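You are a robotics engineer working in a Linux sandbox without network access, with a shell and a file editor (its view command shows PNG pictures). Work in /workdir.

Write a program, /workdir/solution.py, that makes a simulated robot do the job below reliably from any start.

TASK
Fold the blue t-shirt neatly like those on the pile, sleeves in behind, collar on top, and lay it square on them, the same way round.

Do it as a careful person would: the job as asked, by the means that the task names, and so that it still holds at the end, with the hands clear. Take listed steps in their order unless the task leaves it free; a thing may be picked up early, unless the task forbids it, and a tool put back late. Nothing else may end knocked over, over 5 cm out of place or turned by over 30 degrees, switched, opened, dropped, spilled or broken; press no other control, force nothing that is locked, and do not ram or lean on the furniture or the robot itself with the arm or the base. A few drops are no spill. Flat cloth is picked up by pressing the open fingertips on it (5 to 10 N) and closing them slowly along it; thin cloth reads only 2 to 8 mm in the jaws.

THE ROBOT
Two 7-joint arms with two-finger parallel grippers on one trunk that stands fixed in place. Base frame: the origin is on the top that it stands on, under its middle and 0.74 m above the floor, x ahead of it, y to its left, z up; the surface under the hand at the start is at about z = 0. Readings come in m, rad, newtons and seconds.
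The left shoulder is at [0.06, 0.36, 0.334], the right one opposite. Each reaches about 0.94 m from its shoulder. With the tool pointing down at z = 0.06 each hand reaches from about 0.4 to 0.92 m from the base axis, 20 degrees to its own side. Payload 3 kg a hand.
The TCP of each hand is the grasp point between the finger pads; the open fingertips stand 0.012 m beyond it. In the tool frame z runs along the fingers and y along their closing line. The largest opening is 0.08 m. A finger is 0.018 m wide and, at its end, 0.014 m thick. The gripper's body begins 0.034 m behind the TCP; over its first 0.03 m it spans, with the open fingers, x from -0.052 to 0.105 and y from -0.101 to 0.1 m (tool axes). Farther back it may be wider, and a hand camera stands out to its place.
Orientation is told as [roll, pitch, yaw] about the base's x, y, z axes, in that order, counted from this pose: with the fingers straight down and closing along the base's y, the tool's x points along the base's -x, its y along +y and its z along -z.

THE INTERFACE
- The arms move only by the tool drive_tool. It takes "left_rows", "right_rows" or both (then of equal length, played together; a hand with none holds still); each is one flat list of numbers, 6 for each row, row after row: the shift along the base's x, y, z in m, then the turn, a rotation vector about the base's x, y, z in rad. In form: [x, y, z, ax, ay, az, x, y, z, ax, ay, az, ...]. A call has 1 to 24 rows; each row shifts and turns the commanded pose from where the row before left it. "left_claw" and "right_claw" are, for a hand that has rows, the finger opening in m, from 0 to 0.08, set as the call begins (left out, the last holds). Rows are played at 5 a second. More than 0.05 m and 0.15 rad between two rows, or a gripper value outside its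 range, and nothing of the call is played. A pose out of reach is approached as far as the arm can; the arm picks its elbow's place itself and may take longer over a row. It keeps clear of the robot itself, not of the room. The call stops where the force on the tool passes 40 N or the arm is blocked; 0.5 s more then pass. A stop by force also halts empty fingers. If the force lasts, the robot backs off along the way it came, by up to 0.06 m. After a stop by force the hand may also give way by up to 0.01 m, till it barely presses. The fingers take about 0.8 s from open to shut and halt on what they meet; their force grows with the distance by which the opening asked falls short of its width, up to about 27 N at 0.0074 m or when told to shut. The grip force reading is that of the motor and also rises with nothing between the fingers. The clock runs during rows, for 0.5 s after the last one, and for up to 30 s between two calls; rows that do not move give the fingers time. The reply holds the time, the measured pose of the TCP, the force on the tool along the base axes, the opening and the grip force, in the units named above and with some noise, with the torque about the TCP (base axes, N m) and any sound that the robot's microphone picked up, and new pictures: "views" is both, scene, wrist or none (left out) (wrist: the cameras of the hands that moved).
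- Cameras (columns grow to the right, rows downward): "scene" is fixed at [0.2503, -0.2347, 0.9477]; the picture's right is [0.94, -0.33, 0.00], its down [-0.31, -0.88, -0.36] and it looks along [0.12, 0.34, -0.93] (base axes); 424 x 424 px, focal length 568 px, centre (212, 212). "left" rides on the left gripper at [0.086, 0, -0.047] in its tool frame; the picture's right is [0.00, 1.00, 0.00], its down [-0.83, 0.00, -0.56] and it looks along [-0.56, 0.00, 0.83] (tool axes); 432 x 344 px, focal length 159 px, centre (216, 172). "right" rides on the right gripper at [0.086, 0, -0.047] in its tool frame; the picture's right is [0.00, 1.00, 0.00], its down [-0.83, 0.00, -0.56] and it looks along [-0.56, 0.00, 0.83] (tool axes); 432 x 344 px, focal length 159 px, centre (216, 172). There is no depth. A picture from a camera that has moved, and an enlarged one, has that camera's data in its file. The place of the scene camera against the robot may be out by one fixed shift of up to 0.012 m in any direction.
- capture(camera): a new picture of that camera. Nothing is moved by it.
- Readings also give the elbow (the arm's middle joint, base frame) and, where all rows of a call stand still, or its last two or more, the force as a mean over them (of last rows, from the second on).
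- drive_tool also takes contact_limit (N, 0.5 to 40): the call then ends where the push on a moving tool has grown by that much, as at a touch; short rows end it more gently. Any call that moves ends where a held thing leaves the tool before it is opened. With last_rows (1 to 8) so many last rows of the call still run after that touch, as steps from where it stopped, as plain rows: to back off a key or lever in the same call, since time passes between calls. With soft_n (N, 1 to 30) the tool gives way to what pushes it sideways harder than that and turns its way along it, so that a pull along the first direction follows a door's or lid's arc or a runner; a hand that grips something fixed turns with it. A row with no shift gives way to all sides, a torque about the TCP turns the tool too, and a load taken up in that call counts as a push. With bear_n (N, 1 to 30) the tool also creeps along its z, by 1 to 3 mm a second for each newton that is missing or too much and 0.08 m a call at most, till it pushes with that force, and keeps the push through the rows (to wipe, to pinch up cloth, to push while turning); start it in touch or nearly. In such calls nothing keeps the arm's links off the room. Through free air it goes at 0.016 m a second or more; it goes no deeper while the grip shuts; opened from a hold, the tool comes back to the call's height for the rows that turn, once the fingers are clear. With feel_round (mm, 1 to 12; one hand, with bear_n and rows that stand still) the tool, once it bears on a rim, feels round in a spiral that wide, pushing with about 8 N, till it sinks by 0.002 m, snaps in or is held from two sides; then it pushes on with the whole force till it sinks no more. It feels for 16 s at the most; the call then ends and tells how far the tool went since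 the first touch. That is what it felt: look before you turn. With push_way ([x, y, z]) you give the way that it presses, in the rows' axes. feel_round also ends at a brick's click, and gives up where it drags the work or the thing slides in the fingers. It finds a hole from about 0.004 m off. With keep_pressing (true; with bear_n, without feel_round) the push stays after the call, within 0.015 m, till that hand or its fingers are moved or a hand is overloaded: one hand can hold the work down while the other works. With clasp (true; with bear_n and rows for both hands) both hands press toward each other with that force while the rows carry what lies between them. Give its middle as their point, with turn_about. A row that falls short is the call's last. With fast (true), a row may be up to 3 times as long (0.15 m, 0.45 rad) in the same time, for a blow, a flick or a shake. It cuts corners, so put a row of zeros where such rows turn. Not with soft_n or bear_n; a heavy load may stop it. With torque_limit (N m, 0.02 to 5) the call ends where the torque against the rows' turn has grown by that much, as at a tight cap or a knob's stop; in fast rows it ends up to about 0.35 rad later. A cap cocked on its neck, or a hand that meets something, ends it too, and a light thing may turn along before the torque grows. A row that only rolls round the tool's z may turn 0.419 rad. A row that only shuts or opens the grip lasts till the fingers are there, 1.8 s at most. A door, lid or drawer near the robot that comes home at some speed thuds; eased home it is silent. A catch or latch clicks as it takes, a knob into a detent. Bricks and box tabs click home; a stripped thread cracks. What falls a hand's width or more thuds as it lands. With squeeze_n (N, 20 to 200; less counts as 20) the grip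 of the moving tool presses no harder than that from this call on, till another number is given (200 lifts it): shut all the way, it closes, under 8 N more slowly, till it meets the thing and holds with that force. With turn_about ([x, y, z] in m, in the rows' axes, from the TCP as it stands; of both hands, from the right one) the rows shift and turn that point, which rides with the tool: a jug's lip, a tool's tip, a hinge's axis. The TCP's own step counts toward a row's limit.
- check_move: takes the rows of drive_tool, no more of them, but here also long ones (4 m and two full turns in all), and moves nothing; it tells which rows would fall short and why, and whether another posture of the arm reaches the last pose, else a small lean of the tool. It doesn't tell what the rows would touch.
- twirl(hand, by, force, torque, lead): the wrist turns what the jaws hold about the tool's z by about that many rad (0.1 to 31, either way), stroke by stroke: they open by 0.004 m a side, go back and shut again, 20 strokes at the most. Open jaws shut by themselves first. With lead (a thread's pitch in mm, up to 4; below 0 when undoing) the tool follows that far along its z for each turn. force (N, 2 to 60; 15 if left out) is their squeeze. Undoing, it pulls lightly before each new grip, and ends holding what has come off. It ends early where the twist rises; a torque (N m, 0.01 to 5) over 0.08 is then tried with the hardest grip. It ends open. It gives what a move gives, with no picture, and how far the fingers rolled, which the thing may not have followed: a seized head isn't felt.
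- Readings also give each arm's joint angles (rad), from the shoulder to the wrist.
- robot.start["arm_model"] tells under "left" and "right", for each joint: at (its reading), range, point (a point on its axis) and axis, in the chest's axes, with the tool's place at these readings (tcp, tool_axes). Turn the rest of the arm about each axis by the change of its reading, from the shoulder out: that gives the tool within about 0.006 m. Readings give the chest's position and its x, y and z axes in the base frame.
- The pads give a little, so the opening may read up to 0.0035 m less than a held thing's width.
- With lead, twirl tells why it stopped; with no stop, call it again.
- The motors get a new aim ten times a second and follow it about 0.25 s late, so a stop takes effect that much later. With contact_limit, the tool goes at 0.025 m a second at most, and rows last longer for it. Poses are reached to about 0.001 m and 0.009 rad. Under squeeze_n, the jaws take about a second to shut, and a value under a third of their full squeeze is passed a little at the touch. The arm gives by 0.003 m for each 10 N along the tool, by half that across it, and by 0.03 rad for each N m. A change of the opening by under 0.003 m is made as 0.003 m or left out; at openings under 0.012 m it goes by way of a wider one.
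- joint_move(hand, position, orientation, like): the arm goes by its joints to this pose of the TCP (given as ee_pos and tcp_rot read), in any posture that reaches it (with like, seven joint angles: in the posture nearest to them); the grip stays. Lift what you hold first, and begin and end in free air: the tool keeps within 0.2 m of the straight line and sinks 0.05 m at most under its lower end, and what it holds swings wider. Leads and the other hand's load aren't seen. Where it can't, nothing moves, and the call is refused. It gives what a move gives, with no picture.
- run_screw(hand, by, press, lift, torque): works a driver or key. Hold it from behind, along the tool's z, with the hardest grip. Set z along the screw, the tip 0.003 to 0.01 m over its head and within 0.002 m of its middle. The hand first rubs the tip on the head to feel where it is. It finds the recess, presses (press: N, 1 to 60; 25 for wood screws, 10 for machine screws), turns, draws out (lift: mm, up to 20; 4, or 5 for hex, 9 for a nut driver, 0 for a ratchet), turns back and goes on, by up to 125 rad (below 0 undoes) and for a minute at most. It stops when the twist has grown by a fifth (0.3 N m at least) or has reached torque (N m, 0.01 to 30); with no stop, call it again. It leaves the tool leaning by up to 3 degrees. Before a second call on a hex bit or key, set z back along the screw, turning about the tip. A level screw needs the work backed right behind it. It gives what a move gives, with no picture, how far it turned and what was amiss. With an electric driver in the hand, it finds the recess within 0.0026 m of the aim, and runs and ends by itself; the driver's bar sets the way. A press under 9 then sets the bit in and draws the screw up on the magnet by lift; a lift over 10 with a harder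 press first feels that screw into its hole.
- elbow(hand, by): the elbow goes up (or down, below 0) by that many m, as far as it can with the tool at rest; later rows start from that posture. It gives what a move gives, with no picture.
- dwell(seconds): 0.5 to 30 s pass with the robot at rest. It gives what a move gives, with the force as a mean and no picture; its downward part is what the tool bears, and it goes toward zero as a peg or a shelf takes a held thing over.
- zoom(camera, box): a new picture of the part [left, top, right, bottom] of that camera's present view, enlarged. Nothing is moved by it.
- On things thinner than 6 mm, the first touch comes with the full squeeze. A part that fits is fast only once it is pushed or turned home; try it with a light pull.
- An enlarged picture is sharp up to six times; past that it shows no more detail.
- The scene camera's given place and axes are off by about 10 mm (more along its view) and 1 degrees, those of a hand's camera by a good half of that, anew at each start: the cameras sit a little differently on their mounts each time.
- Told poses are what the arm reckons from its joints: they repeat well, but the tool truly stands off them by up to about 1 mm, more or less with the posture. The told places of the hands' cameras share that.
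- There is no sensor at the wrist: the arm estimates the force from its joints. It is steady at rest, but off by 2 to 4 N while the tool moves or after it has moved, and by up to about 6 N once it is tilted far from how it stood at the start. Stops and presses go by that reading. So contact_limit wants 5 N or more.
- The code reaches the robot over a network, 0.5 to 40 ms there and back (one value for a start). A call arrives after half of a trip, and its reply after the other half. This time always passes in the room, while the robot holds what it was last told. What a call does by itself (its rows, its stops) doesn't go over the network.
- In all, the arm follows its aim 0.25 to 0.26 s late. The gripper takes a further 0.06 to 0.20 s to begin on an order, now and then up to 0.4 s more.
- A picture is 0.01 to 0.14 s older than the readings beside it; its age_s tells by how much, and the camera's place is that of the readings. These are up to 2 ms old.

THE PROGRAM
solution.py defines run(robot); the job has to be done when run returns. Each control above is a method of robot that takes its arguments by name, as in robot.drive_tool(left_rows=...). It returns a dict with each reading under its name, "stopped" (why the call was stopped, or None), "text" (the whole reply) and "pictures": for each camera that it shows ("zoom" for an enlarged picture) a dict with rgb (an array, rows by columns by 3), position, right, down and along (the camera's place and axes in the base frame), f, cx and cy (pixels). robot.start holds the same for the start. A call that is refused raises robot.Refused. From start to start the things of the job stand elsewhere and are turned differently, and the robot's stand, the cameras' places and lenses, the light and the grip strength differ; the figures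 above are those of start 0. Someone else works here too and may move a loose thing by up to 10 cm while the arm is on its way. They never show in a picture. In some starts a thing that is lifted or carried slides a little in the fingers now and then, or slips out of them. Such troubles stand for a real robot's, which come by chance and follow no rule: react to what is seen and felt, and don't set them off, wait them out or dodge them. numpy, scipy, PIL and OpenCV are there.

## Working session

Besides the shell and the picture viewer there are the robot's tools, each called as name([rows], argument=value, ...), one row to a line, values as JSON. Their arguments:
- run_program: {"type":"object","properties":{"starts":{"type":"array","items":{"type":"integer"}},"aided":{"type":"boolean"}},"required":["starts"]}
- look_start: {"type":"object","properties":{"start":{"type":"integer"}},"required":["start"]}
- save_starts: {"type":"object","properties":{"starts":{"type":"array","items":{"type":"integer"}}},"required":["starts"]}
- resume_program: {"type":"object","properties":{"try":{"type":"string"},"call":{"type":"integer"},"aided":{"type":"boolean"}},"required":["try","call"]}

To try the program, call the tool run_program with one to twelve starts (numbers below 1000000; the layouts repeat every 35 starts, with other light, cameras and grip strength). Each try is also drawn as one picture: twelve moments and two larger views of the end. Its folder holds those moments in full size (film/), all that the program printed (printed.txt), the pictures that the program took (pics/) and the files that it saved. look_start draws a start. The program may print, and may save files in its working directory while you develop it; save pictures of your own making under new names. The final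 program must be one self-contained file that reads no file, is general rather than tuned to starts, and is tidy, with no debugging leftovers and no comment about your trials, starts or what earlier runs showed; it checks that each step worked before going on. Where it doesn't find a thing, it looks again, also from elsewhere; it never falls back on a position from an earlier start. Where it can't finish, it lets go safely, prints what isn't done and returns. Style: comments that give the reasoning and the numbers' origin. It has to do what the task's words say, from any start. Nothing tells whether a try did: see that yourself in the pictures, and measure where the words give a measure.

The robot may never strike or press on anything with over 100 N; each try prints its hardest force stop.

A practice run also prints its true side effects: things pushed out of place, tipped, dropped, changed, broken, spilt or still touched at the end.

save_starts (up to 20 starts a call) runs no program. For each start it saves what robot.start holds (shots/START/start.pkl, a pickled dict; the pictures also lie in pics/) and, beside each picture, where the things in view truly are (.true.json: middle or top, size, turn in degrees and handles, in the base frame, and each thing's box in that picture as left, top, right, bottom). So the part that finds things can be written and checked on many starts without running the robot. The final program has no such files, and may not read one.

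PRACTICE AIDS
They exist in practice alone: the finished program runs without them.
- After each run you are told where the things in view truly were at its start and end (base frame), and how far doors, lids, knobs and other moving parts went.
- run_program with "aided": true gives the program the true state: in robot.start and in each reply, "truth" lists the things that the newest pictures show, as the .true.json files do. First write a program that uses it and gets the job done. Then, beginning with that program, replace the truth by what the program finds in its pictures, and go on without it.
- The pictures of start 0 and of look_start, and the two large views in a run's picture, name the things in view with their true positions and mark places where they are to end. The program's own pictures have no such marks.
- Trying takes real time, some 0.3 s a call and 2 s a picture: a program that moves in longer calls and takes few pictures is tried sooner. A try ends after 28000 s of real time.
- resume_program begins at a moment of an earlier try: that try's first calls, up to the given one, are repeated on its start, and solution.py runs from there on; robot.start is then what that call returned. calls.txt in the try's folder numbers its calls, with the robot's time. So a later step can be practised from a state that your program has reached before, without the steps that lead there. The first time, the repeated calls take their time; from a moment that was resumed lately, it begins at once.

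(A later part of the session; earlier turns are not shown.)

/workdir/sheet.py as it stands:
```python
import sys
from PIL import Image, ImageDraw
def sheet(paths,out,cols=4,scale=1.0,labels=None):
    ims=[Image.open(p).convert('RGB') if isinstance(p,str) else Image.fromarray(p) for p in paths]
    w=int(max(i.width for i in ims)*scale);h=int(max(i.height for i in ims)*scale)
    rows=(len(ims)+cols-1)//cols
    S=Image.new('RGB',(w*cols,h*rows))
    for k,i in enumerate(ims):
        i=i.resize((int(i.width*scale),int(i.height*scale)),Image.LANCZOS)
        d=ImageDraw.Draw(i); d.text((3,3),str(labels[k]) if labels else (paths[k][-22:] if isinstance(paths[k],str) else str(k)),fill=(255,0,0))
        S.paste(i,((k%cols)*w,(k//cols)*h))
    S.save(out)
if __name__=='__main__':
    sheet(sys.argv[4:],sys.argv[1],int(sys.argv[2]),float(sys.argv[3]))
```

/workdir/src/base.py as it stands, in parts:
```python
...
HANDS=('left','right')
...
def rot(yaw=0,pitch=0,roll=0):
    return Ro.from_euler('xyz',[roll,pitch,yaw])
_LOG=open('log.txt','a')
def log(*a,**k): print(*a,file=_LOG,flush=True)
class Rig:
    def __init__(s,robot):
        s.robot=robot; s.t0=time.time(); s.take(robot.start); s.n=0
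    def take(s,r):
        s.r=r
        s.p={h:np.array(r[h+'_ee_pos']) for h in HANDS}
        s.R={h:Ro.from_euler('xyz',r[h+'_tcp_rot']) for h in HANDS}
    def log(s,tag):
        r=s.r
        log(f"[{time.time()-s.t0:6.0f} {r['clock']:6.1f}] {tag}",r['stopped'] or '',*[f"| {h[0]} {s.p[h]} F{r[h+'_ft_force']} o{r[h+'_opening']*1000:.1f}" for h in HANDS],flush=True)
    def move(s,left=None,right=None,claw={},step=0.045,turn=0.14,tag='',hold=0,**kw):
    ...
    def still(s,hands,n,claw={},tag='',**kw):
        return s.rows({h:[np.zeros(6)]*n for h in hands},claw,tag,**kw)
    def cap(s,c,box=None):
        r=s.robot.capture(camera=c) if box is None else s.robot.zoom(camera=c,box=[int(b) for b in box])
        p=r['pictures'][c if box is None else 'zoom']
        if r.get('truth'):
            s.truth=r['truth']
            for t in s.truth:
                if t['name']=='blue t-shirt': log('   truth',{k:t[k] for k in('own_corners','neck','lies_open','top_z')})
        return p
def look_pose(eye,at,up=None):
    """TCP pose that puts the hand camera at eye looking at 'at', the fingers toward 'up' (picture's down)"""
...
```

run_program(starts=[25,22,34,6,16,14], aided=true)

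```text
start 25: the program ran to its end; ended at 20 s after 17 calls; force stops 1, the hardest at 40 N; side effects: none; picture: runs/006_start25/film.png
truly, at the start (base frame, m): blue t-shirt middle [0.338, 0.008, 0.035], its own corners (two of the hem, then the upper outer ends) [[0.413, -0.003, 0.002], [0.345, 0.002, 0.001], [0.297, 0.107, 0.001], [0.386, -0.081, 0.001]], the middle of its top edge [0.253, 0.041, 0.002], 21% lying open; folded blue t-shirt middle [0.377, 0.465, 0.037], turned 93.0 degrees; folded blue t-shirt middle [0.365, 0.471, 0.016], turned 90.0 degrees; t-shirt board middle [0.37, 0.468, 0.003], turned 92.0 degrees
truly, at the end (base frame, m): blue t-shirt middle [0.476, -0.037, 0.006], its own corners (two of the hem, then the upper outer ends) [[0.335, -0.217, 0.002], [0.295, 0.094, 0.009], [0.559, 0.156, 0.009], [0.527, -0.262, 0.009]], the middle of its top edge [0.415, -0.026, 0.006], 62% lying open; folded blue t-shirt middle [0.377, 0.465, 0.037], turned 93.0 degrees; folded blue t-shirt middle [0.365, 0.471, 0.016], turned 90.0 degrees; t-shirt board middle [0.37, 0.468, 0.003], turned 92.0 degrees
 0.7, 0.2] o49.9
[    40    4.4] down  | l [0.295 0.107 0.016] F[1.6, -0.5, 4.5] o49.9 | r [ 0.416 -0.082  0.015] F[1.0, 0.9, 0.7] o49.9
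[    88    6.0] shut stopped in row 1 (right hand): the force on the tool passed its limit at 40 N (the readings are from after the stop); the commanded pose is now the measured one | l [0.295 0.105 0.017] F[0.5, 0.1, 2.6] o4.3 | r [ 0.417 -0.081  0.013] F[0.6, 0.5, 1.8] o3.1
[   178    8.7] lift  | l [0.263 0.167 0.518] F[-1.9, -1.1, -1.5] o4.3 | r [ 0.262 -0.213  0.519] F[1.6, 1.9, -1.1] o3.1
   truth {'own_corners': [[0.259, -0.186, 0.255], [0.242, 0.107, 0.253], [0.263, 0.16, 0.51], [0.265, -0.231, 0.465]], 'neck': [0.242, -0.012, 0.363], 'lies_open': 0.15, 'top_z': 0.527}
   truth {'own_corners': [[0.255, -0.184, 0.255], [0.241, 0.108, 0.253], [0.263, 0.16, 0.51], [0.265, -0.231, 0.466]], 'neck': [0.244, -0.012, 0.362], 'lies_open': 0.15, 'top_z': 0.527}
   truth {'own_corners': [[0.252, -0.182, 0.255], [0.24, 0.108, 0.254], [0.263, 0.16, 0.51], [0.266, -0.231, 0.466]], 'neck': [0.246, -0.012, 0.362], 'lies_open': 0.15, 'top_z': 0.527}
[   206    9.5] spread 0.205  | l [0.262 0.181 0.521] F[0.2, -0.1, -0.5] o4.3 | r [ 0.263 -0.228  0.521] F[-0.9, 3.1, -1.6] o3.1
tension -1.5 -1.6
[   226   10.2] spread 0.220  | l [0.262 0.196 0.521] F[-0.3, -7.2, 1.8] o4.3 | r [ 0.263 -0.243  0.519] F[-0.6, 6.7, -1.5] o3.1
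tension -1.6 -6.95
   truth {'own_corners': [[0.27, -0.178, 0.272], [0.27, 0.109, 0.266], [0.262, 0.189, 0.512], [0.263, -0.259, 0.458]], 'neck': [0.26, -0.018, 0.384], 'lies_open': 0.14, 'top_z': 0.527}
[   387   14.8] lay  | l [0.55  0.16  0.025] F[-0.1, -4.7, 0.4] o4.3 | r [ 0.549 -0.28   0.025] F[-1.2, 4.8, -0.4] o3.1
[   443   16.9] open  | l [0.55  0.159 0.025] F[-0.4, 0.0, -1.1] o40.2 | r [ 0.549 -0.279  0.025] F[0.4, 1.7, -0.1] o40.2
[   484   19.6] away  | l [0.402 0.352 0.35 ] F[-1.1, 1.1, -2.2] o80.0 | r [ 0.362 -0.017  0.363] F[0.0, 2.1, -0.5] o80.0
   truth {'own_corners': [[0.335, -0.217, 0.002], [0.295, 0.094, 0.009], [0.559, 0.156, 0.009], [0.527, -0.262, 0.009]], 'neck': [0.415, -0.026, 0.006], 'lies_open': 0.62, 'top_z': 0.033}
   truth {'own_corners': [[0.335, -0.217, 0.002], [0.295, 0.094, 0.009], [0.559, 0.156, 0.009], [0.527, -0.262, 0.009]], 'neck': [0.415, -0.026, 0.006], 'lies_open': 0.62, 'top_z': 0.033}
   truth {'own_corners': [[0.335, -0.217, 0.002], [0.295, 0.094, 0.009], [0.559, 0.156, 0.009], [0.527, -0.262, 0.009]], 'neck': [0.415, -0.026, 0.006], 'lies_open': 0.62, 'top_z': 0.033}

start 22: the program ran to its end; ended at 22 s after 17 calls; force stops 0; side effects: none; picture: runs/006_start22/film.png
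truly, at the start (base frame, m): blue t-shirt middle [0.409, 0.003, 0.035], its own corners (two of the hem, then the upper outer ends) [[0.484, -0.01, 0.002], [0.415, -0.003, 0.001], [0.37, 0.102, 0.001], [0.456, -0.087, 0.001]], the middle of its top edge [0.324, 0.038, 0.002], 21% lying open; folded blue t-shirt middle [0.387, 0.376, 0.037], turned 71.0 degrees; folded blue t-shirt middle [0.381, 0.384, 0.016], turned 68.0 degrees; t-shirt board middle [0.382, 0.381, 0.003], turned 69.0 degrees
truly, at the end (base frame, m): blue t-shirt middle [0.476, -0.036, 0.006], its own corners (two of the hem, then the upper outer ends) [[0.337, -0.215, 0.002], [0.3, 0.098, 0.008], [0.553, 0.161, 0.013], [0.522, -0.261, 0.007]], the middle of its top edge [0.413, -0.022, 0.006], 61% lying open; folded blue t-shirt middle [0.387, 0.376, 0.037], turned 71.0 degrees; folded blue t-shirt middle [0.381, 0.384, 0.016], turned 68.0 degrees; t-shirt board middle [0.382, 0.381, 0.003], turned 69.0 degrees
 0.4] o50.0 | r [ 0.5  -0.25  0.3 ] F[-0.8, -0.3, 0.8] o50.0
[    25    4.6] over  | l [0.368 0.103 0.05 ] F[0.1, -0.4, 1.3] o50.0 | r [ 0.485 -0.088  0.05 ] F[-1.5, 0.1, 0.1] o50.0
[    43    5.5] down  | l [0.369 0.103 0.017] F[-0.5, -0.8, 5.7] o50.0 | r [ 0.485 -0.087  0.015] F[-1.2, 1.0, 2.1] o50.0
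[   107    7.6] shut  | l [0.369 0.102 0.017] F[1.0, -1.8, 5.1] o4.2 | r [ 0.485 -0.087  0.015] F[-0.7, 1.3, 1.2] o3.5
[   219   10.9] lift  | l [0.297 0.165 0.517] F[-0.7, 0.5, -1.2] o3.8 | r [ 0.298 -0.216  0.521] F[0.6, -0.9, 1.4] o3.5
   truth {'own_corners': [[0.322, -0.192, 0.258], [0.288, 0.102, 0.243], [0.297, 0.159, 0.509], [0.304, -0.23, 0.463]], 'neck': [0.283, -0.021, 0.358], 'lies_open': 0.16, 'top_z': 0.529}
   truth {'own_corners': [[0.318, -0.193, 0.257], [0.288, 0.102, 0.243], [0.297, 0.159, 0.509], [0.303, -0.23, 0.462]], 'neck': [0.282, -0.021, 0.359], 'lies_open': 0.16, 'top_z': 0.529}
   truth {'own_corners': [[0.314, -0.194, 0.257], [0.29, 0.102, 0.243], [0.297, 0.159, 0.509], [0.303, -0.23, 0.462]], 'neck': [0.281, -0.021, 0.359], 'lies_open': 0.16, 'top_z': 0.529}
[   263   11.7] spread 0.205  | l [0.297 0.178 0.52 ] F[-0.3, -1.5, -1.2] o3.8 | r [ 0.299 -0.232  0.52 ] F[1.4, 1.1, -0.6] o3.5
tension 0.7 -1.3
[   284   12.5] spread 0.220  | l [0.299 0.194 0.52 ] F[0.1, -5.5, -1.6] o3.8 | r [ 0.298 -0.245  0.52 ] F[-0.4, 4.7, 0.3] o3.5
tension -1.3 -5.1
   truth {'own_corners': [[0.312, -0.18, 0.273], [0.3, 0.109, 0.272], [0.299, 0.188, 0.512], [0.308, -0.258, 0.456]], 'neck': [0.294, -0.021, 0.382], 'lies_open': 0.14, 'top_z': 0.527}
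[   421   16.8] lay  | l [0.55  0.159 0.026] F[0.8, -5.8, 0.2] o4.2 | r [ 0.549 -0.279  0.025] F[-1.9, 5.3, 0.7] o3.5
[   504   19.4] open  | l [0.55  0.16  0.026] F[1.5, -1.5, -0.7] o40.3 | r [ 0.549 -0.28   0.024] F[-1.7, 0.1, 1.8] o40.3
[   528   21.7] away  | l [0.399 0.352 0.349] F[0.2, -2.5, -0.4] o80.1 | r [ 0.361 -0.017  0.362] F[1.2, -2.2, 1.1] o80.1
   truth {'own_corners': [[0.337, -0.215, 0.002], [0.3, 0.098, 0.008], [0.553, 0.161, 0.013], [0.522, -0.261, 0.007]], 'neck': [0.413, -0.022, 0.006], 'lies_open': 0.61, 'top_z': 0.034}
   truth {'own_corners': [[0.337, -0.215, 0.002], [0.3, 0.098, 0.008], [0.553, 0.161, 0.013], [0.522, -0.261, 0.007]], 'neck': [0.413, -0.022, 0.006], 'lies_open': 0.61, 'top_z': 0.034}
   truth {'own_corners': [[0.337, -0.215, 0.002], [0.3, 0.098, 0.008], [0.553, 0.161, 0.013], [0.522, -0.261, 0.007]], 'neck': [0.413, -0.022, 0.006], 'lies_open': 0.61, 'top_z': 0.034}

start 34: the program ran to its end; ended at 17 s after 16 calls; force stops 0; side effects: none; picture: runs/006_start34/film.png
truly, at the start (base frame, m): blue t-shirt middle [0.4, 0.01, 0.035], its own corners (two of the hem, then the upper outer ends) [[0.473, -0.008, 0.002], [0.405, 0.004, 0.001], [0.369, 0.112, 0.001], [0.439, -0.083, 0.001]], the middle of its top edge [0.318, 0.052, 0.002], 21% lying open; folded blue t-shirt middle [0.387, 0.375, 0.037], turned 85.0 degrees; t-shirt board middle [0.381, 0.379, 0.003], turned 84.0 degrees
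truly, at the end (base frame, m): blue t-shirt middle [0.486, -0.093, 0.008], its own corners (two of the hem, then the upper outer ends) [[0.311, -0.222, 0.002], [0.338, 0.077, 0.004], [0.583, 0.116, 0.003], [0.541, -0.257, 0.021]], the middle of its top edge [0.43, -0.077, 0.006], 59% lying open; folded blue t-shirt middle [0.387, 0.375, 0.037], turned 85.0 degrees; folded blue t-shirt middle [0.378, 0.388, 0.016], turned 83.0 degrees; t-shirt board middle [0.381, 0.379, 0.003], turned 84.0 degrees
[     2    1.5]   | l [0.3  0.25 0.3 ] F[1.0, -0.4, 0.8] o50.0 | r [ 0.499 -0.249  0.3  ] F[0.7, 0.1, 0.7] o50.0
[    16    3.0] over  | l [0.36  0.108 0.05 ] F[-0.5, 0.1, 0.9] o50.0 | r [ 0.452 -0.087  0.051] F[-1.1, 1.6, -0.4] o50.0
[    42    3.9] down  | l [0.361 0.109 0.015] F[0.4, 0.0, 3.3] o50.0 | r [ 0.452 -0.085  0.016] F[-1.1, -0.3, 4.7] o50.0
[   113    5.8] shut  | l [0.36  0.109 0.016] F[0.9, -0.1, 0.9] o5.0 | r [ 0.453 -0.086  0.016] F[-0.6, 0.9, 3.5] o6.8
[   217    8.4] lift  | l [0.288 0.166 0.519] F[-0.1, 0.0, -0.5] o4.7 | r [ 0.287 -0.215  0.518] F[-0.6, 0.2, -0.8] o6.8
   truth {'own_corners': [[0.283, -0.186, 0.251], [0.286, 0.107, 0.264], [0.296, 0.16, 0.502], [0.284, -0.199, 0.511]], 'neck': [0.268, -0.032, 0.372], 'lies_open': 0.14, 'top_z': 0.527}
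   truth {'own_corners': [[0.281, -0.185, 0.251], [0.285, 0.107, 0.264], [0.296, 0.16, 0.501], [0.284, -0.199, 0.511]], 'neck': [0.271, -0.032, 0.371], 'lies_open': 0.14, 'top_z': 0.527}
   truth {'own_corners': [[0.28, -0.185, 0.251], [0.283, 0.106, 0.264], [0.296, 0.16, 0.501], [0.284, -0.199, 0.511]], 'neck': [0.274, -0.032, 0.371], 'lies_open': 0.14, 'top_z': 0.527}
[   258    9.2] spread 0.205  | l [0.288 0.18  0.52 ] F[-0.4, -3.3, 0.8] o4.7 | r [ 0.288 -0.229  0.52 ] F[0.3, 5.2, -0.7] o6.8
tension -0.1 -4.25
   truth {'own_corners': [[0.307, -0.183, 0.26], [0.293, 0.105, 0.269], [0.296, 0.174, 0.503], [0.286, -0.213, 0.512]], 'neck': [0.281, -0.033, 0.383], 'lies_open': 0.15, 'top_z': 0.529}
[   404   13.3] lay  | l [0.551 0.145 0.026] F[-1.6, -2.9, 1.5] o5.0 | r [ 0.549 -0.265  0.025] F[0.2, 3.9, -0.7] o6.8
[   436   14.6] open  | l [0.55  0.145 0.025] F[-1.3, -0.8, 1.1] o40.0 | r [ 0.55  -0.266  0.025] F[0.3, 0.5, -0.5] o40.0
[   463   16.7] away  | l [0.4   0.35  0.351] F[1.4, 0.4, -0.8] o79.9 | r [ 0.36  -0.015  0.364] F[-0.3, 0.8, 1.6] o79.9
   truth {'own_corners': [[0.311, -0.222, 0.002], [0.338, 0.077, 0.004], [0.583, 0.116, 0.003], [0.541, -0.257, 0.021]], 'neck': [0.43, -0.077, 0.006], 'lies_open': 0.59, 'top_z': 0.038}
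   truth {'own_corners': [[0.311, -0.222, 0.002], [0.338, 0.077, 0.004], [0.583, 0.116, 0.003], [0.541, -0.257, 0.021]], 'neck': [0.43, -0.077, 0.006], 'lies_open': 0.59, 'top_z': 0.038}
   truth {'own_corners': [[0.311, -0.222, 0.002], [0.338, 0.077, 0.004], [0.583, 0.116, 0.003], [0.541, -0.257, 0.021]], 'neck': [0.43, -0.077, 0.006], 'lies_open': 0.59, 'top_z': 0.038}

start 6: the program ran to its end; ended at 21 s after 18 calls; force stops 0; side effects: none; picture: runs/006_start6/film.png
truly, at the start (base frame, m): blue t-shirt middle [0.368, -0.027, 0.035], its own corners (two of the hem, then the upper outer ends) [[0.442, -0.012, 0.002], [0.377, -0.03, 0.001], [0.296, 0.052, 0.001], [0.443, -0.095, 0.001]], the middle of its top edge [0.276, -0.024, 0.002], 21% lying open; folded blue t-shirt middle [0.381, 0.334, 0.037], turned 80.0 degrees; folded blue t-shirt middle [0.373, 0.348, 0.016], turned 78.0 degrees; t-shirt board middle [0.375, 0.339, 0.003], turned 79.0 degrees
truly, at the end (base frame, m): blue t-shirt middle [0.345, 0.031, 0.007], its own corners (two of the hem, then the upper outer ends) [[0.475, -0.161, 0.004], [0.542, 0.146, 0.002], [0.303, 0.239, 0.014], [0.271, -0.185, 0.001]], the middle of its top edge [0.403, 0.037, 0.002], 63% lying open; folded blue t-shirt middle [0.383, 0.339, 0.037], turned 80.0 degrees; folded blue t-shirt middle [0.373, 0.348, 0.016], turned 78.0 degrees; t-shirt board middle [0.375, 0.339, 0.003], turned 79.0 degrees
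.2, -0.2, -1.9] o50.1
[    38    4.5] down  | l [0.291 0.056 0.017] F[-0.3, 0.6, 6.9] o49.8 | r [ 0.477 -0.08   0.015] F[0.9, 0.5, -0.8] o50.1
[    70    5.6] shut  | l [0.291 0.056 0.017] F[-0.1, -1.4, 6.5] o2.5 | r [ 0.476 -0.081  0.015] F[0.0, 1.1, 1.3] o2.5
[   162    8.3] lift  | l [0.532 0.184 0.518] F[-0.9, -1.0, 0.3] o2.2 | r [ 0.532 -0.197  0.52 ] F[1.1, 0.3, 0.2] o2.5
   truth {'own_corners': [[0.551, -0.181, 0.249], [0.542, 0.111, 0.218], [0.533, 0.179, 0.496], [0.537, -0.222, 0.459]], 'neck': [0.535, -0.005, 0.343], 'lies_open': 0.17, 'top_z': 0.526}
   truth {'own_corners': [[0.551, -0.181, 0.249], [0.54, 0.109, 0.218], [0.533, 0.179, 0.496], [0.536, -0.222, 0.459]], 'neck': [0.531, -0.005, 0.342], 'lies_open': 0.17, 'top_z': 0.526}
   truth {'own_corners': [[0.551, -0.182, 0.249], [0.537, 0.108, 0.218], [0.533, 0.179, 0.496], [0.535, -0.223, 0.459]], 'neck': [0.526, -0.005, 0.342], 'lies_open': 0.18, 'top_z': 0.526}
[   188    9.1] spread 0.205  | l [0.531 0.198 0.52 ] F[0.0, -1.7, -0.2] o2.2 | r [ 0.532 -0.211  0.519] F[-0.2, 1.7, -1.1] o2.5
tension -0.65 -1.7
[   205    9.8] spread 0.220  | l [0.531 0.213 0.52 ] F[-0.2, -2.4, -0.1] o2.2 | r [ 0.531 -0.226  0.52 ] F[0.4, 3.1, -1.1] o2.5
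tension -1.7 -2.75
[   223   10.6] spread 0.235  | l [0.532 0.227 0.52 ] F[0.6, -6.6, -0.8] o2.2 | r [ 0.531 -0.24   0.519] F[-0.1, 4.7, -0.4] o2.5
tension -2.75 -5.65
   truth {'own_corners': [[0.548, -0.165, 0.272], [0.544, 0.119, 0.261], [0.532, 0.219, 0.498], [0.533, -0.25, 0.445]], 'neck': [0.529, -0.004, 0.383], 'lies_open': 0.16, 'top_z': 0.534}
[   364   15.4] lay  | l [0.281 0.235 0.025] F[0.7, -5.4, 0.7] o2.2 | r [ 0.281 -0.235  0.026] F[-0.5, 6.4, -0.3] o2.5
[   409   17.2] open  | l [0.281 0.235 0.026] F[-0.4, -1.2, 0.1] o40.3 | r [ 0.281 -0.234  0.026] F[0.4, 0.3, 0.1] o39.5
[   463   21.3] away  | l [0.293 0.276 0.147] F[-2.2, 0.1, -0.5] o80.1 | r [ 0.29  -0.235  0.154] F[0.5, -0.2, -0.5] o79.5
   truth {'own_corners': [[0.475, -0.161, 0.004], [0.542, 0.146, 0.002], [0.303, 0.239, 0.014], [0.271, -0.185, 0.001]], 'neck': [0.403, 0.037, 0.002], 'lies_open': 0.63, 'top_z': 0.031}
   truth {'own_corners': [[0.475, -0.161, 0.004], [0.542, 0.146, 0.002], [0.303, 0.239, 0.014], [0.271, -0.185, 0.001]], 'neck': [0.403, 0.037, 0.002], 'lies_open': 0.63, 'top_z': 0.031}
   truth {'own_corners': [[0.475, -0.161, 0.004], [0.542, 0.146, 0.002], [0.303, 0.239, 0.014], [0.271, -0.185, 0.001]], 'neck': [0.403, 0.037, 0.002], 'lies_open': 0.63, 'top_z': 0.031}

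start 16: the program ran to its end; ended at 18 s after 17 calls; force stops 0; side effects: none; picture: runs/006_start16/film.png
truly, at the start (base frame, m): blue t-shirt middle [0.332, 0.039, 0.035], its own corners (two of the hem, then the upper outer ends) [[0.4, 0.006, 0.002], [0.336, 0.031, 0.001], [0.321, 0.145, 0.001], [0.352, -0.06, 0.001]], the middle of its top edge [0.259, 0.096, 0.002], 21% lying open; folded blue t-shirt middle [0.428, 0.435, 0.037], turned 76.0 degrees; folded blue t-shirt middle [0.421, 0.447, 0.016], turned 73.0 degrees; t-shirt board middle [0.422, 0.44, 0.003], turned 75.0 degrees
truly, at the end (base frame, m): blue t-shirt middle [0.223, -0.095, 0.025], its own corners (two of the hem, then the upper outer ends) [[0.102, -0.065, 0.002], [0.398, -0.036, 0.006], [0.363, -0.049, 0.02], [0.162, -0.051, 0.052]], the middle of its top edge [0.22, -0.09, 0.005], 23% lying open; folded blue t-shirt middle [0.428, 0.435, 0.037], turned 76.0 degrees; folded blue t-shirt middle [0.421, 0.447, 0.016], turned 73.0 degrees; t-shirt board middle [0.422, 0.44, 0.003], turned 75.0 degrees
.1, 2.3, -1.8] o50.0
[    15    2.9] over  | l [0.319 0.146 0.05 ] F[0.4, 0.3, -0.3] o50.0 | r [ 0.373 -0.062  0.051] F[0.7, 0.8, -0.6] o50.0
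[    35    3.9] down  | l [0.32  0.146 0.016] F[-0.1, 0.5, 7.6] o50.0 | r [ 0.373 -0.064  0.015] F[0.9, 1.3, 1.8] o50.0
[   112    6.3] shut  | l [0.32  0.146 0.017] F[-0.2, -0.8, 5.7] o4.6 | r [ 0.374 -0.063  0.015] F[0.3, 1.3, 1.3] o7.0
[   217    9.3] lift  | l [0.499 0.146 0.518] F[-0.8, -1.0, -1.2] o3.8 | r [0.142 0.015 0.519] F[1.8, 0.2, -2.0] o6.6
   truth {'own_corners': [[0.164, 0.029, 0.257], [0.443, 0.126, 0.253], [0.493, 0.144, 0.51], [0.16, 0.029, 0.516]], 'neck': [0.316, 0.091, 0.374], 'lies_open': 0.14, 'top_z': 0.53}
   truth {'own_corners': [[0.167, 0.025, 0.257], [0.443, 0.121, 0.253], [0.493, 0.144, 0.51], [0.16, 0.029, 0.516]], 'neck': [0.318, 0.086, 0.375], 'lies_open': 0.14, 'top_z': 0.53}
   truth {'own_corners': [[0.167, 0.018, 0.257], [0.442, 0.118, 0.253], [0.493, 0.144, 0.51], [0.16, 0.029, 0.516]], 'neck': [0.319, 0.085, 0.374], 'lies_open': 0.14, 'top_z': 0.53}
[   252   10.1] spread 0.205  | l [0.513 0.15  0.521] F[-1.4, -1.1, -1.0] o3.8 | r [0.129 0.011 0.521] F[3.3, 0.5, -2.2] o6.3
tension -1.426812493017082 -2.4818937735074194
[   273   10.9] spread 0.220  | l [0.526 0.155 0.52 ] F[-6.7, -2.9, 0.2] o3.8 | r [0.116 0.005 0.521] F[7.0, 3.6, -1.2] o6.3
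tension -2.4818937735074194 -7.548459918191895
   truth {'own_corners': [[0.172, 0.015, 0.273], [0.438, 0.117, 0.265], [0.521, 0.153, 0.512], [0.133, 0.019, 0.517]], 'neck': [0.315, 0.084, 0.392], 'lies_open': 0.15, 'top_z': 0.531}
[   370   13.9] lay  | l [0.567 0.014 0.19 ] F[-6.1, -1.8, -0.4] o3.8 | r [ 0.151 -0.13   0.194] F[7.6, 3.3, -2.4] o6.3
[   437   15.9] open  | l [0.567 0.014 0.19 ] F[0.0, -0.7, -0.8] o39.9 | r [ 0.152 -0.13   0.194] F[1.6, 0.9, -3.2] o40.3
[   464   18.2] away  | l [0.403 0.352 0.35 ] F[0.3, -0.4, -1.2] o80.1 | r [ 0.359 -0.017  0.363] F[1.0, 0.2, -4.1] o80.1
   truth {'own_corners': [[0.102, -0.065, 0.002], [0.398, -0.036, 0.006], [0.363, -0.049, 0.02], [0.162, -0.051, 0.052]], 'neck': [0.22, -0.09, 0.005], 'lies_open': 0.23, 'top_z': 0.081}
   truth {'own_corners': [[0.102, -0.065, 0.002], [0.398, -0.036, 0.006], [0.363, -0.049, 0.02], [0.162, -0.051, 0.052]], 'neck': [0.22, -0.09, 0.005], 'lies_open': 0.23, 'top_z': 0.081}
   truth {'own_corners': [[0.102, -0.065, 0.002], [0.398, -0.036, 0.006], [0.363, -0.049, 0.02], [0.162, -0.051, 0.052]], 'neck': [0.22, -0.09, 0.005], 'lies_open': 0.23, 'top_z': 0.081}

start 14: the program ran to its end; ended at 19 s after 17 calls; force stops 0; side effects: none; picture: runs/006_start14/film.png
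truly, at the start (base frame, m): blue t-shirt middle [0.27, -0.035, 0.035], its own corners (two of the hem, then the upper outer ends) [[0.345, -0.04, 0.002], [0.276, -0.041, 0.001], [0.22, 0.059, 0.001], [0.325, -0.12, 0.001]], the middle of its top edge [0.181, -0.009, 0.002], 21% lying open; folded blue t-shirt middle [0.384, 0.397, 0.037], turned 86.0 degrees; folded blue t-shirt middle [0.374, 0.409, 0.016], turned 84.0 degrees; t-shirt board middle [0.377, 0.401, 0.003], turned 85.0 degrees
truly, at the end (base frame, m): blue t-shirt middle [0.376, 0.059, 0.006], its own corners (two of the hem, then the upper outer ends) [[0.492, -0.138, 0.002], [0.188, -0.06, 0.006], [0.22, 0.201, 0.014], [0.588, 0.031, -0.03]], the middle of its top edge [0.346, 0.006, 0.006], 60% lying open; folded blue t-shirt middle [0.384, 0.397, 0.037], turned 86.0 degrees; t-shirt board middle [0.377, 0.401, 0.003], turned 85.0 degrees; folded blue t-shirt middle [0.374, 0.409, 0.016], turned 84.0 degrees; yellow coupon page middle [0.27, 0.041, -0.271], turned 87.0 degrees; wood type leaflet middle [0.2, 0.469, -0.202], turned 0.0 degrees; brass thumb nut middle [0.315, -0.021, -0.275], turned 90.0 degrees; battery cover middle [0.28, 0.206, -0.371], turned 90.0 degrees; coupon book board middle [0.185, -0.084, -0.281], turned 90.0 degrees
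 over  | l [0.219 0.059 0.051] F[0.3, -0.2, 1.2] o50.1 | r [ 0.348 -0.12   0.05 ] F[-1.6, -0.7, 0.9] o50.1
[    34    4.4] down  | l [0.219 0.06  0.016] F[-0.1, 0.8, 14.0] o49.4 | r [ 0.349 -0.121  0.015] F[-0.4, -0.3, 1.0] o50.1
[    88    6.1] shut  | l [0.219 0.059 0.017] F[0.6, -1.2, 8.5] o4.6 | r [ 0.349 -0.121  0.015] F[-0.5, -0.1, 0.9] o3.5
[   186    9.4] lift  | l [ 0.11  -0.068  0.517] F[-0.1, 0.9, -0.2] o4.4 | r [ 0.467 -0.199  0.52 ] F[-2.3, 0.5, -1.0] o3.5
   truth {'own_corners': [[0.435, -0.195, 0.249], [0.159, -0.094, 0.251], [0.114, -0.069, 0.509], [0.472, -0.197, 0.458]], 'neck': [0.272, -0.146, 0.364], 'lies_open': 0.15, 'top_z': 0.526}
   truth {'own_corners': [[0.435, -0.195, 0.249], [0.159, -0.094, 0.251], [0.114, -0.069, 0.509], [0.472, -0.197, 0.458]], 'neck': [0.272, -0.146, 0.364], 'lies_open': 0.15, 'top_z': 0.526}
   truth {'own_corners': [[0.436, -0.193, 0.249], [0.159, -0.093, 0.251], [0.114, -0.069, 0.509], [0.472, -0.197, 0.458]], 'neck': [0.271, -0.147, 0.364], 'lies_open': 0.16, 'top_z': 0.526}
[   211   10.1] spread 0.205  | l [ 0.098 -0.065  0.52 ] F[2.4, -1.1, -0.4] o4.4 | r [ 0.482 -0.204  0.52 ] F[-3.7, -0.1, -0.6] o3.5
tension -0.9652578541993653 -3.0370725650598542
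[   238   10.8] spread 0.220  | l [ 0.083 -0.059  0.52 ] F[4.2, -2.1, -0.3] o4.4 | r [ 0.496 -0.209  0.52 ] F[-6.6, 2.2, -1.5] o3.5
tension -3.0370725650598542 -5.809683460394093
   truth {'own_corners': [[0.43, -0.179, 0.265], [0.153, -0.095, 0.276], [0.087, -0.06, 0.512], [0.508, -0.206, 0.462]], 'neck': [0.282, -0.136, 0.384], 'lies_open': 0.14, 'top_z': 0.526}
[   382   15.6] lay  | l [0.218 0.193 0.025] F[4.3, -1.3, 1.2] o4.4 | r [0.631 0.044 0.024] F[-5.4, 0.4, 0.2] o3.5
[   432   17.3] open  | l [0.218 0.193 0.025] F[-0.1, 0.5, 1.1] o40.4 | r [0.63  0.044 0.024] F[-1.7, -1.0, -1.2] o40.6
[   458   18.6] away  | l [0.212 0.196 0.049] F[0.3, -0.2, -0.1] o80.0 | r [0.646 0.038 0.075] F[-1.2, -0.7, -0.1] o80.0
   truth {'own_corners': [[0.492, -0.138, 0.002], [0.188, -0.06, 0.006], [0.22, 0.201, 0.014], [0.588, 0.031, -0.03]], 'neck': [0.346, 0.006, 0.006], 'lies_open': 0.6, 'top_z': 0.032}
   truth {'own_corners': [[0.492, -0.138, 0.002], [0.188, -0.06, 0.006], [0.22, 0.201, 0.014], [0.588, 0.031, -0.03]], 'neck': [0.346, 0.006, 0.006], 'lies_open': 0.6, 'top_z': 0.032}
   truth {'own_corners': [[0.492, -0.138, 0.002], [0.188, -0.06, 0.006], [0.22, 0.201, 0.014], [0.588, 0.031, -0.03]], 'neck': [0.346, 0.006, 0.006], 'lies_open': 0.6, 'top_z': 0.032}
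```

```bash
cd /workdir/runs;  python3 ../sheet.py /tmp/a.png 6 0.72 $(for s in 25 22 34 6 16 14; do ls 006_start$s/pics/*scene.png | sed -n 3p; done;for s in 25 22 34 6 16 14; do ls 006_start$s/pics/*left.png | sed -n 2p; done);  python3 ../sheet.py /tmp/b.png 3 1.3 $(for s in 25 22 34 6 16 14; do ls 006_start$s/pics/*zoom.png | tail -1; done)
```

```text
(no output)
```

View /tmp/b.png

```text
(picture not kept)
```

```bash
cd /workdir
python3 - <<'E'
s=open('/workdir/src/base.py').read()
s=s.replace("class Rig:","_LOG=open('log.txt','a')\ndef log(*a,**k): print(*a,file=_LOG,flush=True)\nclass Rig:").replace('print(f"[{time','log(f"[{time').replace("print('   truth'","log('   truth'")
open('/workdir/src/base.py','w').write(s)
E
cat > src/exp3.py <<'E'
Z=np.array([0,0,1.]); X=np.array([1.,0,0]); Y=np.array([0,1.,0])
def tee(T): return [t for t in T if t['name']=='blue t-shirt'][0]
def lean(yaw,ang,toward=0):
    return Ro.from_rotvec(ang*np.array([-np.sin(toward),np.cos(toward),0]))*rot(yaw)
def top_look(g,mid):
    g.move(left=[(g.p['left']+Z*0.06+X*0.03,None),([0.45,0.35,0.35],rot(-1))],right=[(g.p['right']+Z*0.06+X*0.03,None),look_pose(mid+Z*0.5+X*0.1,mid+X*0.1,[1,0,0])],claw={h:0.08 for h in HANDS},step=0.1,turn=0.3,tag='away')
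    g.cap('right',[76,30,356,253])
def reach(g):
    g.move(left=([0.4,0.2,0.15],rot(-1.0)),right=([0.4,-0.5,0.3],rot(0)),step=0.1,turn=0.3)
    first=True
    for yaw in(0,-90,-180):
      for ang,tow in((0,0),(25,0),(25,-45),(25,-90)):
        log('yaw',yaw,'lean',ang,tow)
        for y in(0.25,0.2,0.15,0.1,0.05,0,-0.1,-0.2):
            R=lean(np.radians(yaw),np.radians(ang),np.radians(tow))
            rows=[np.r_[np.array([0.33,y,0.03])-g.p['left'],(R*g.R['left'].inv()).as_rotvec()]]+[np.r_[-0.015,0,0,0,0,0]]*18
            try: t=g.robot.check_move(left_rows=[float(x) for x in np.ravel(rows)])['text']
            except Exception as e: t=str(e)
            log('  y',y,t[:600 if first else 260].replace('\n',' / ')); first=False
def run(robot):
    g=Rig(robot); S=int(os.getcwd().split('start')[-1])
    if S==25: return reach(g)
    t=tee(robot.start['truth']); c=np.array(t['centre']); n=np.array(t['neck'])
    u=(n-c)[:2]; u/=np.linalg.norm(u); v=np.array([-u[1],u[0]]); a=np.arctan2(u[1],u[0])%(2*np.pi)-np.pi
    H=lambda x,y,z=0:np.r_[c[:2]+u*x+v*y,z]
    V={31:'A',34:'B',30:'C',20:'D',22:'E',32:'F',15:'G'}[S]
    A,B=H(0.078,-0.079),H(-0.107,0.053)
    g.move(left=[([0.3,0.25,0.3],rot(a/2))],right=[([0.5,-0.25,0.3],rot(1.5))],claw={'left':0.045,'right':0.045},step=0.12,turn=0.4)
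    g.move(left=[(A+Z*0.17,rot(a)),(A+Z*0.04,None),(A+Z*0.015,None)],right=[(B+Z*0.17,rot(a+np.pi)),(B+Z*0.04,None),(B+Z*0.015,None)],step=0.07,turn=0.4,tag='over')
    g.still(HANDS,1,{h:0 for h in HANDS},'shut')
    yc=-0.04; m0=(A+B)/2; e=(A-B)/np.linalg.norm(A-B); half=0.217
    path=[np.array([x,yc,z]) for x,z in((0.27,0.40),(0.27,0.27),(0.53,0.05),(0.55,0.025))]
    g.move(left=[(m0+e*0.14+Z*0.22,None)]+[(p+Y*half,rot(-np.pi/2)) for p in path],right=[(m0-e*0.14+Z*0.22,None)]+[(p-Y*half,rot(np.pi/2)) for p in path],step=0.06,turn=0.3,tag='lift+lay')
    g.still(HANDS,1,{h:0.04 for h in HANDS},'open')
    top_look(g,np.array([0.38,yc,0]))
    t=tee(g.truth); oc=np.array(t['own_corners']); oc[:,2]=0; neck=np.array(t['neck'])*[1,1,0]
    hl,hr=oc[1],oc[0]; w=(hl-hr)/np.linalg.norm(hl-hr); f=np.cross(w,Z); th=np.arctan2(f[1],f[0])
    hl=hl+w*0.006-f*0.006; hr=hr-w*0.006-f*0.006
    op=0.04; zz=0.0135
    if V in 'ABCD':
        ds,dl,yaw={'A':(0.03,0.014,-90),'B':(0.014,0.03,0),'C':(0.012,0.012,-45),'D':(0.016,0.008,0)}[V]
        yaw=np.radians(yaw)
        P={'left':hl+f*ds-w*dl,'right':hr+f*ds+w*dl}
    else:
        ds,dl={'E':(0.022,0.1),'F':(0.05,0.15),'G':(0.022,0.1)}[V]; yaw=-np.pi/2; zz=0.0175; op=0.035
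        P={'left':neck+f*ds+w*dl,'right':neck+f*ds-w*dl}
    sg={'left':1,'right':-1}
    g.move(**{h:[(P[h]+Z*0.15,rot(th+sg[h]*yaw)),(P[h]+Z*0.03,None),(P[h]+Z*zz,None)] for h in HANDS},claw={h:op for h in HANDS},step=0.07,turn=0.4,tag='over')
    g.cap('left',[116,130,316,290])
    g.still(HANDS,1,{h:0 for h in HANDS},'shut')
    g.cap('left',[116,130,316,290])
    if V in 'ABCD':
        half=0.1625-dl+0.002; yc=-0.01
        up=[np.array([x,yc,z]) for x,z in((0.42,0.2),(0.58,0.50))]
        g.move(**{h:[(p+Y*half*sg[h],rot(sg[h]*(-np.pi/2 if k else yaw))) for k,p in enumerate(up)] for h in HANDS},step=0.06,turn=0.3,tag='lift')
        g.cap('left'); g.cap('scene')
        path=[np.array([x,yc,z]) for x,z in((0.62,0.43),(0.3,0.1),(0.2,0.035))]
        g.move(**{h:[(p+Y*half*sg[h],lean(sg[h]*(-np.pi/2 if k<2 else -1.0),[0,0.3,0.4][k])) for k,p in enumerate(path)] for h in HANDS},tag='lay')
        g.cap('scene')
    else:
        half=dl; yc=-0.02; yw={'E':-np.pi/2-1.4,'F':-np.pi/2,'G':-np.pi/2+1.4}[V]
        up=[np.array([x,yc,z]) for x,z in((0.42,0.2),(0.3,0.52))]
        g.move(**{h:[(p+Y*half*sg[h],rot(sg[h]*(yw if k else yaw))) for k,p in enumerate(up)] for h in HANDS},step=0.06,turn=0.3,tag='lift')
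        g.cap('left'); g.cap('scene')
        path=[np.array([x,yc,z]) for x,z in((0.2,0.47),(0.2,0.40),(0.5,0.08),(0.58,0.03))]
        g.move(**{h:[(p+Y*half*sg[h],None) for k,p in enumerate(path)] for h in HANDS},tag='lay')
    g.still(HANDS,1,{h:0.04 for h in HANDS},'open')
    top_look(g,np.array([0.38,yc,0]))
E
cat src/base.py src/exp3.py > solution.py
```

```text
(no output)
```

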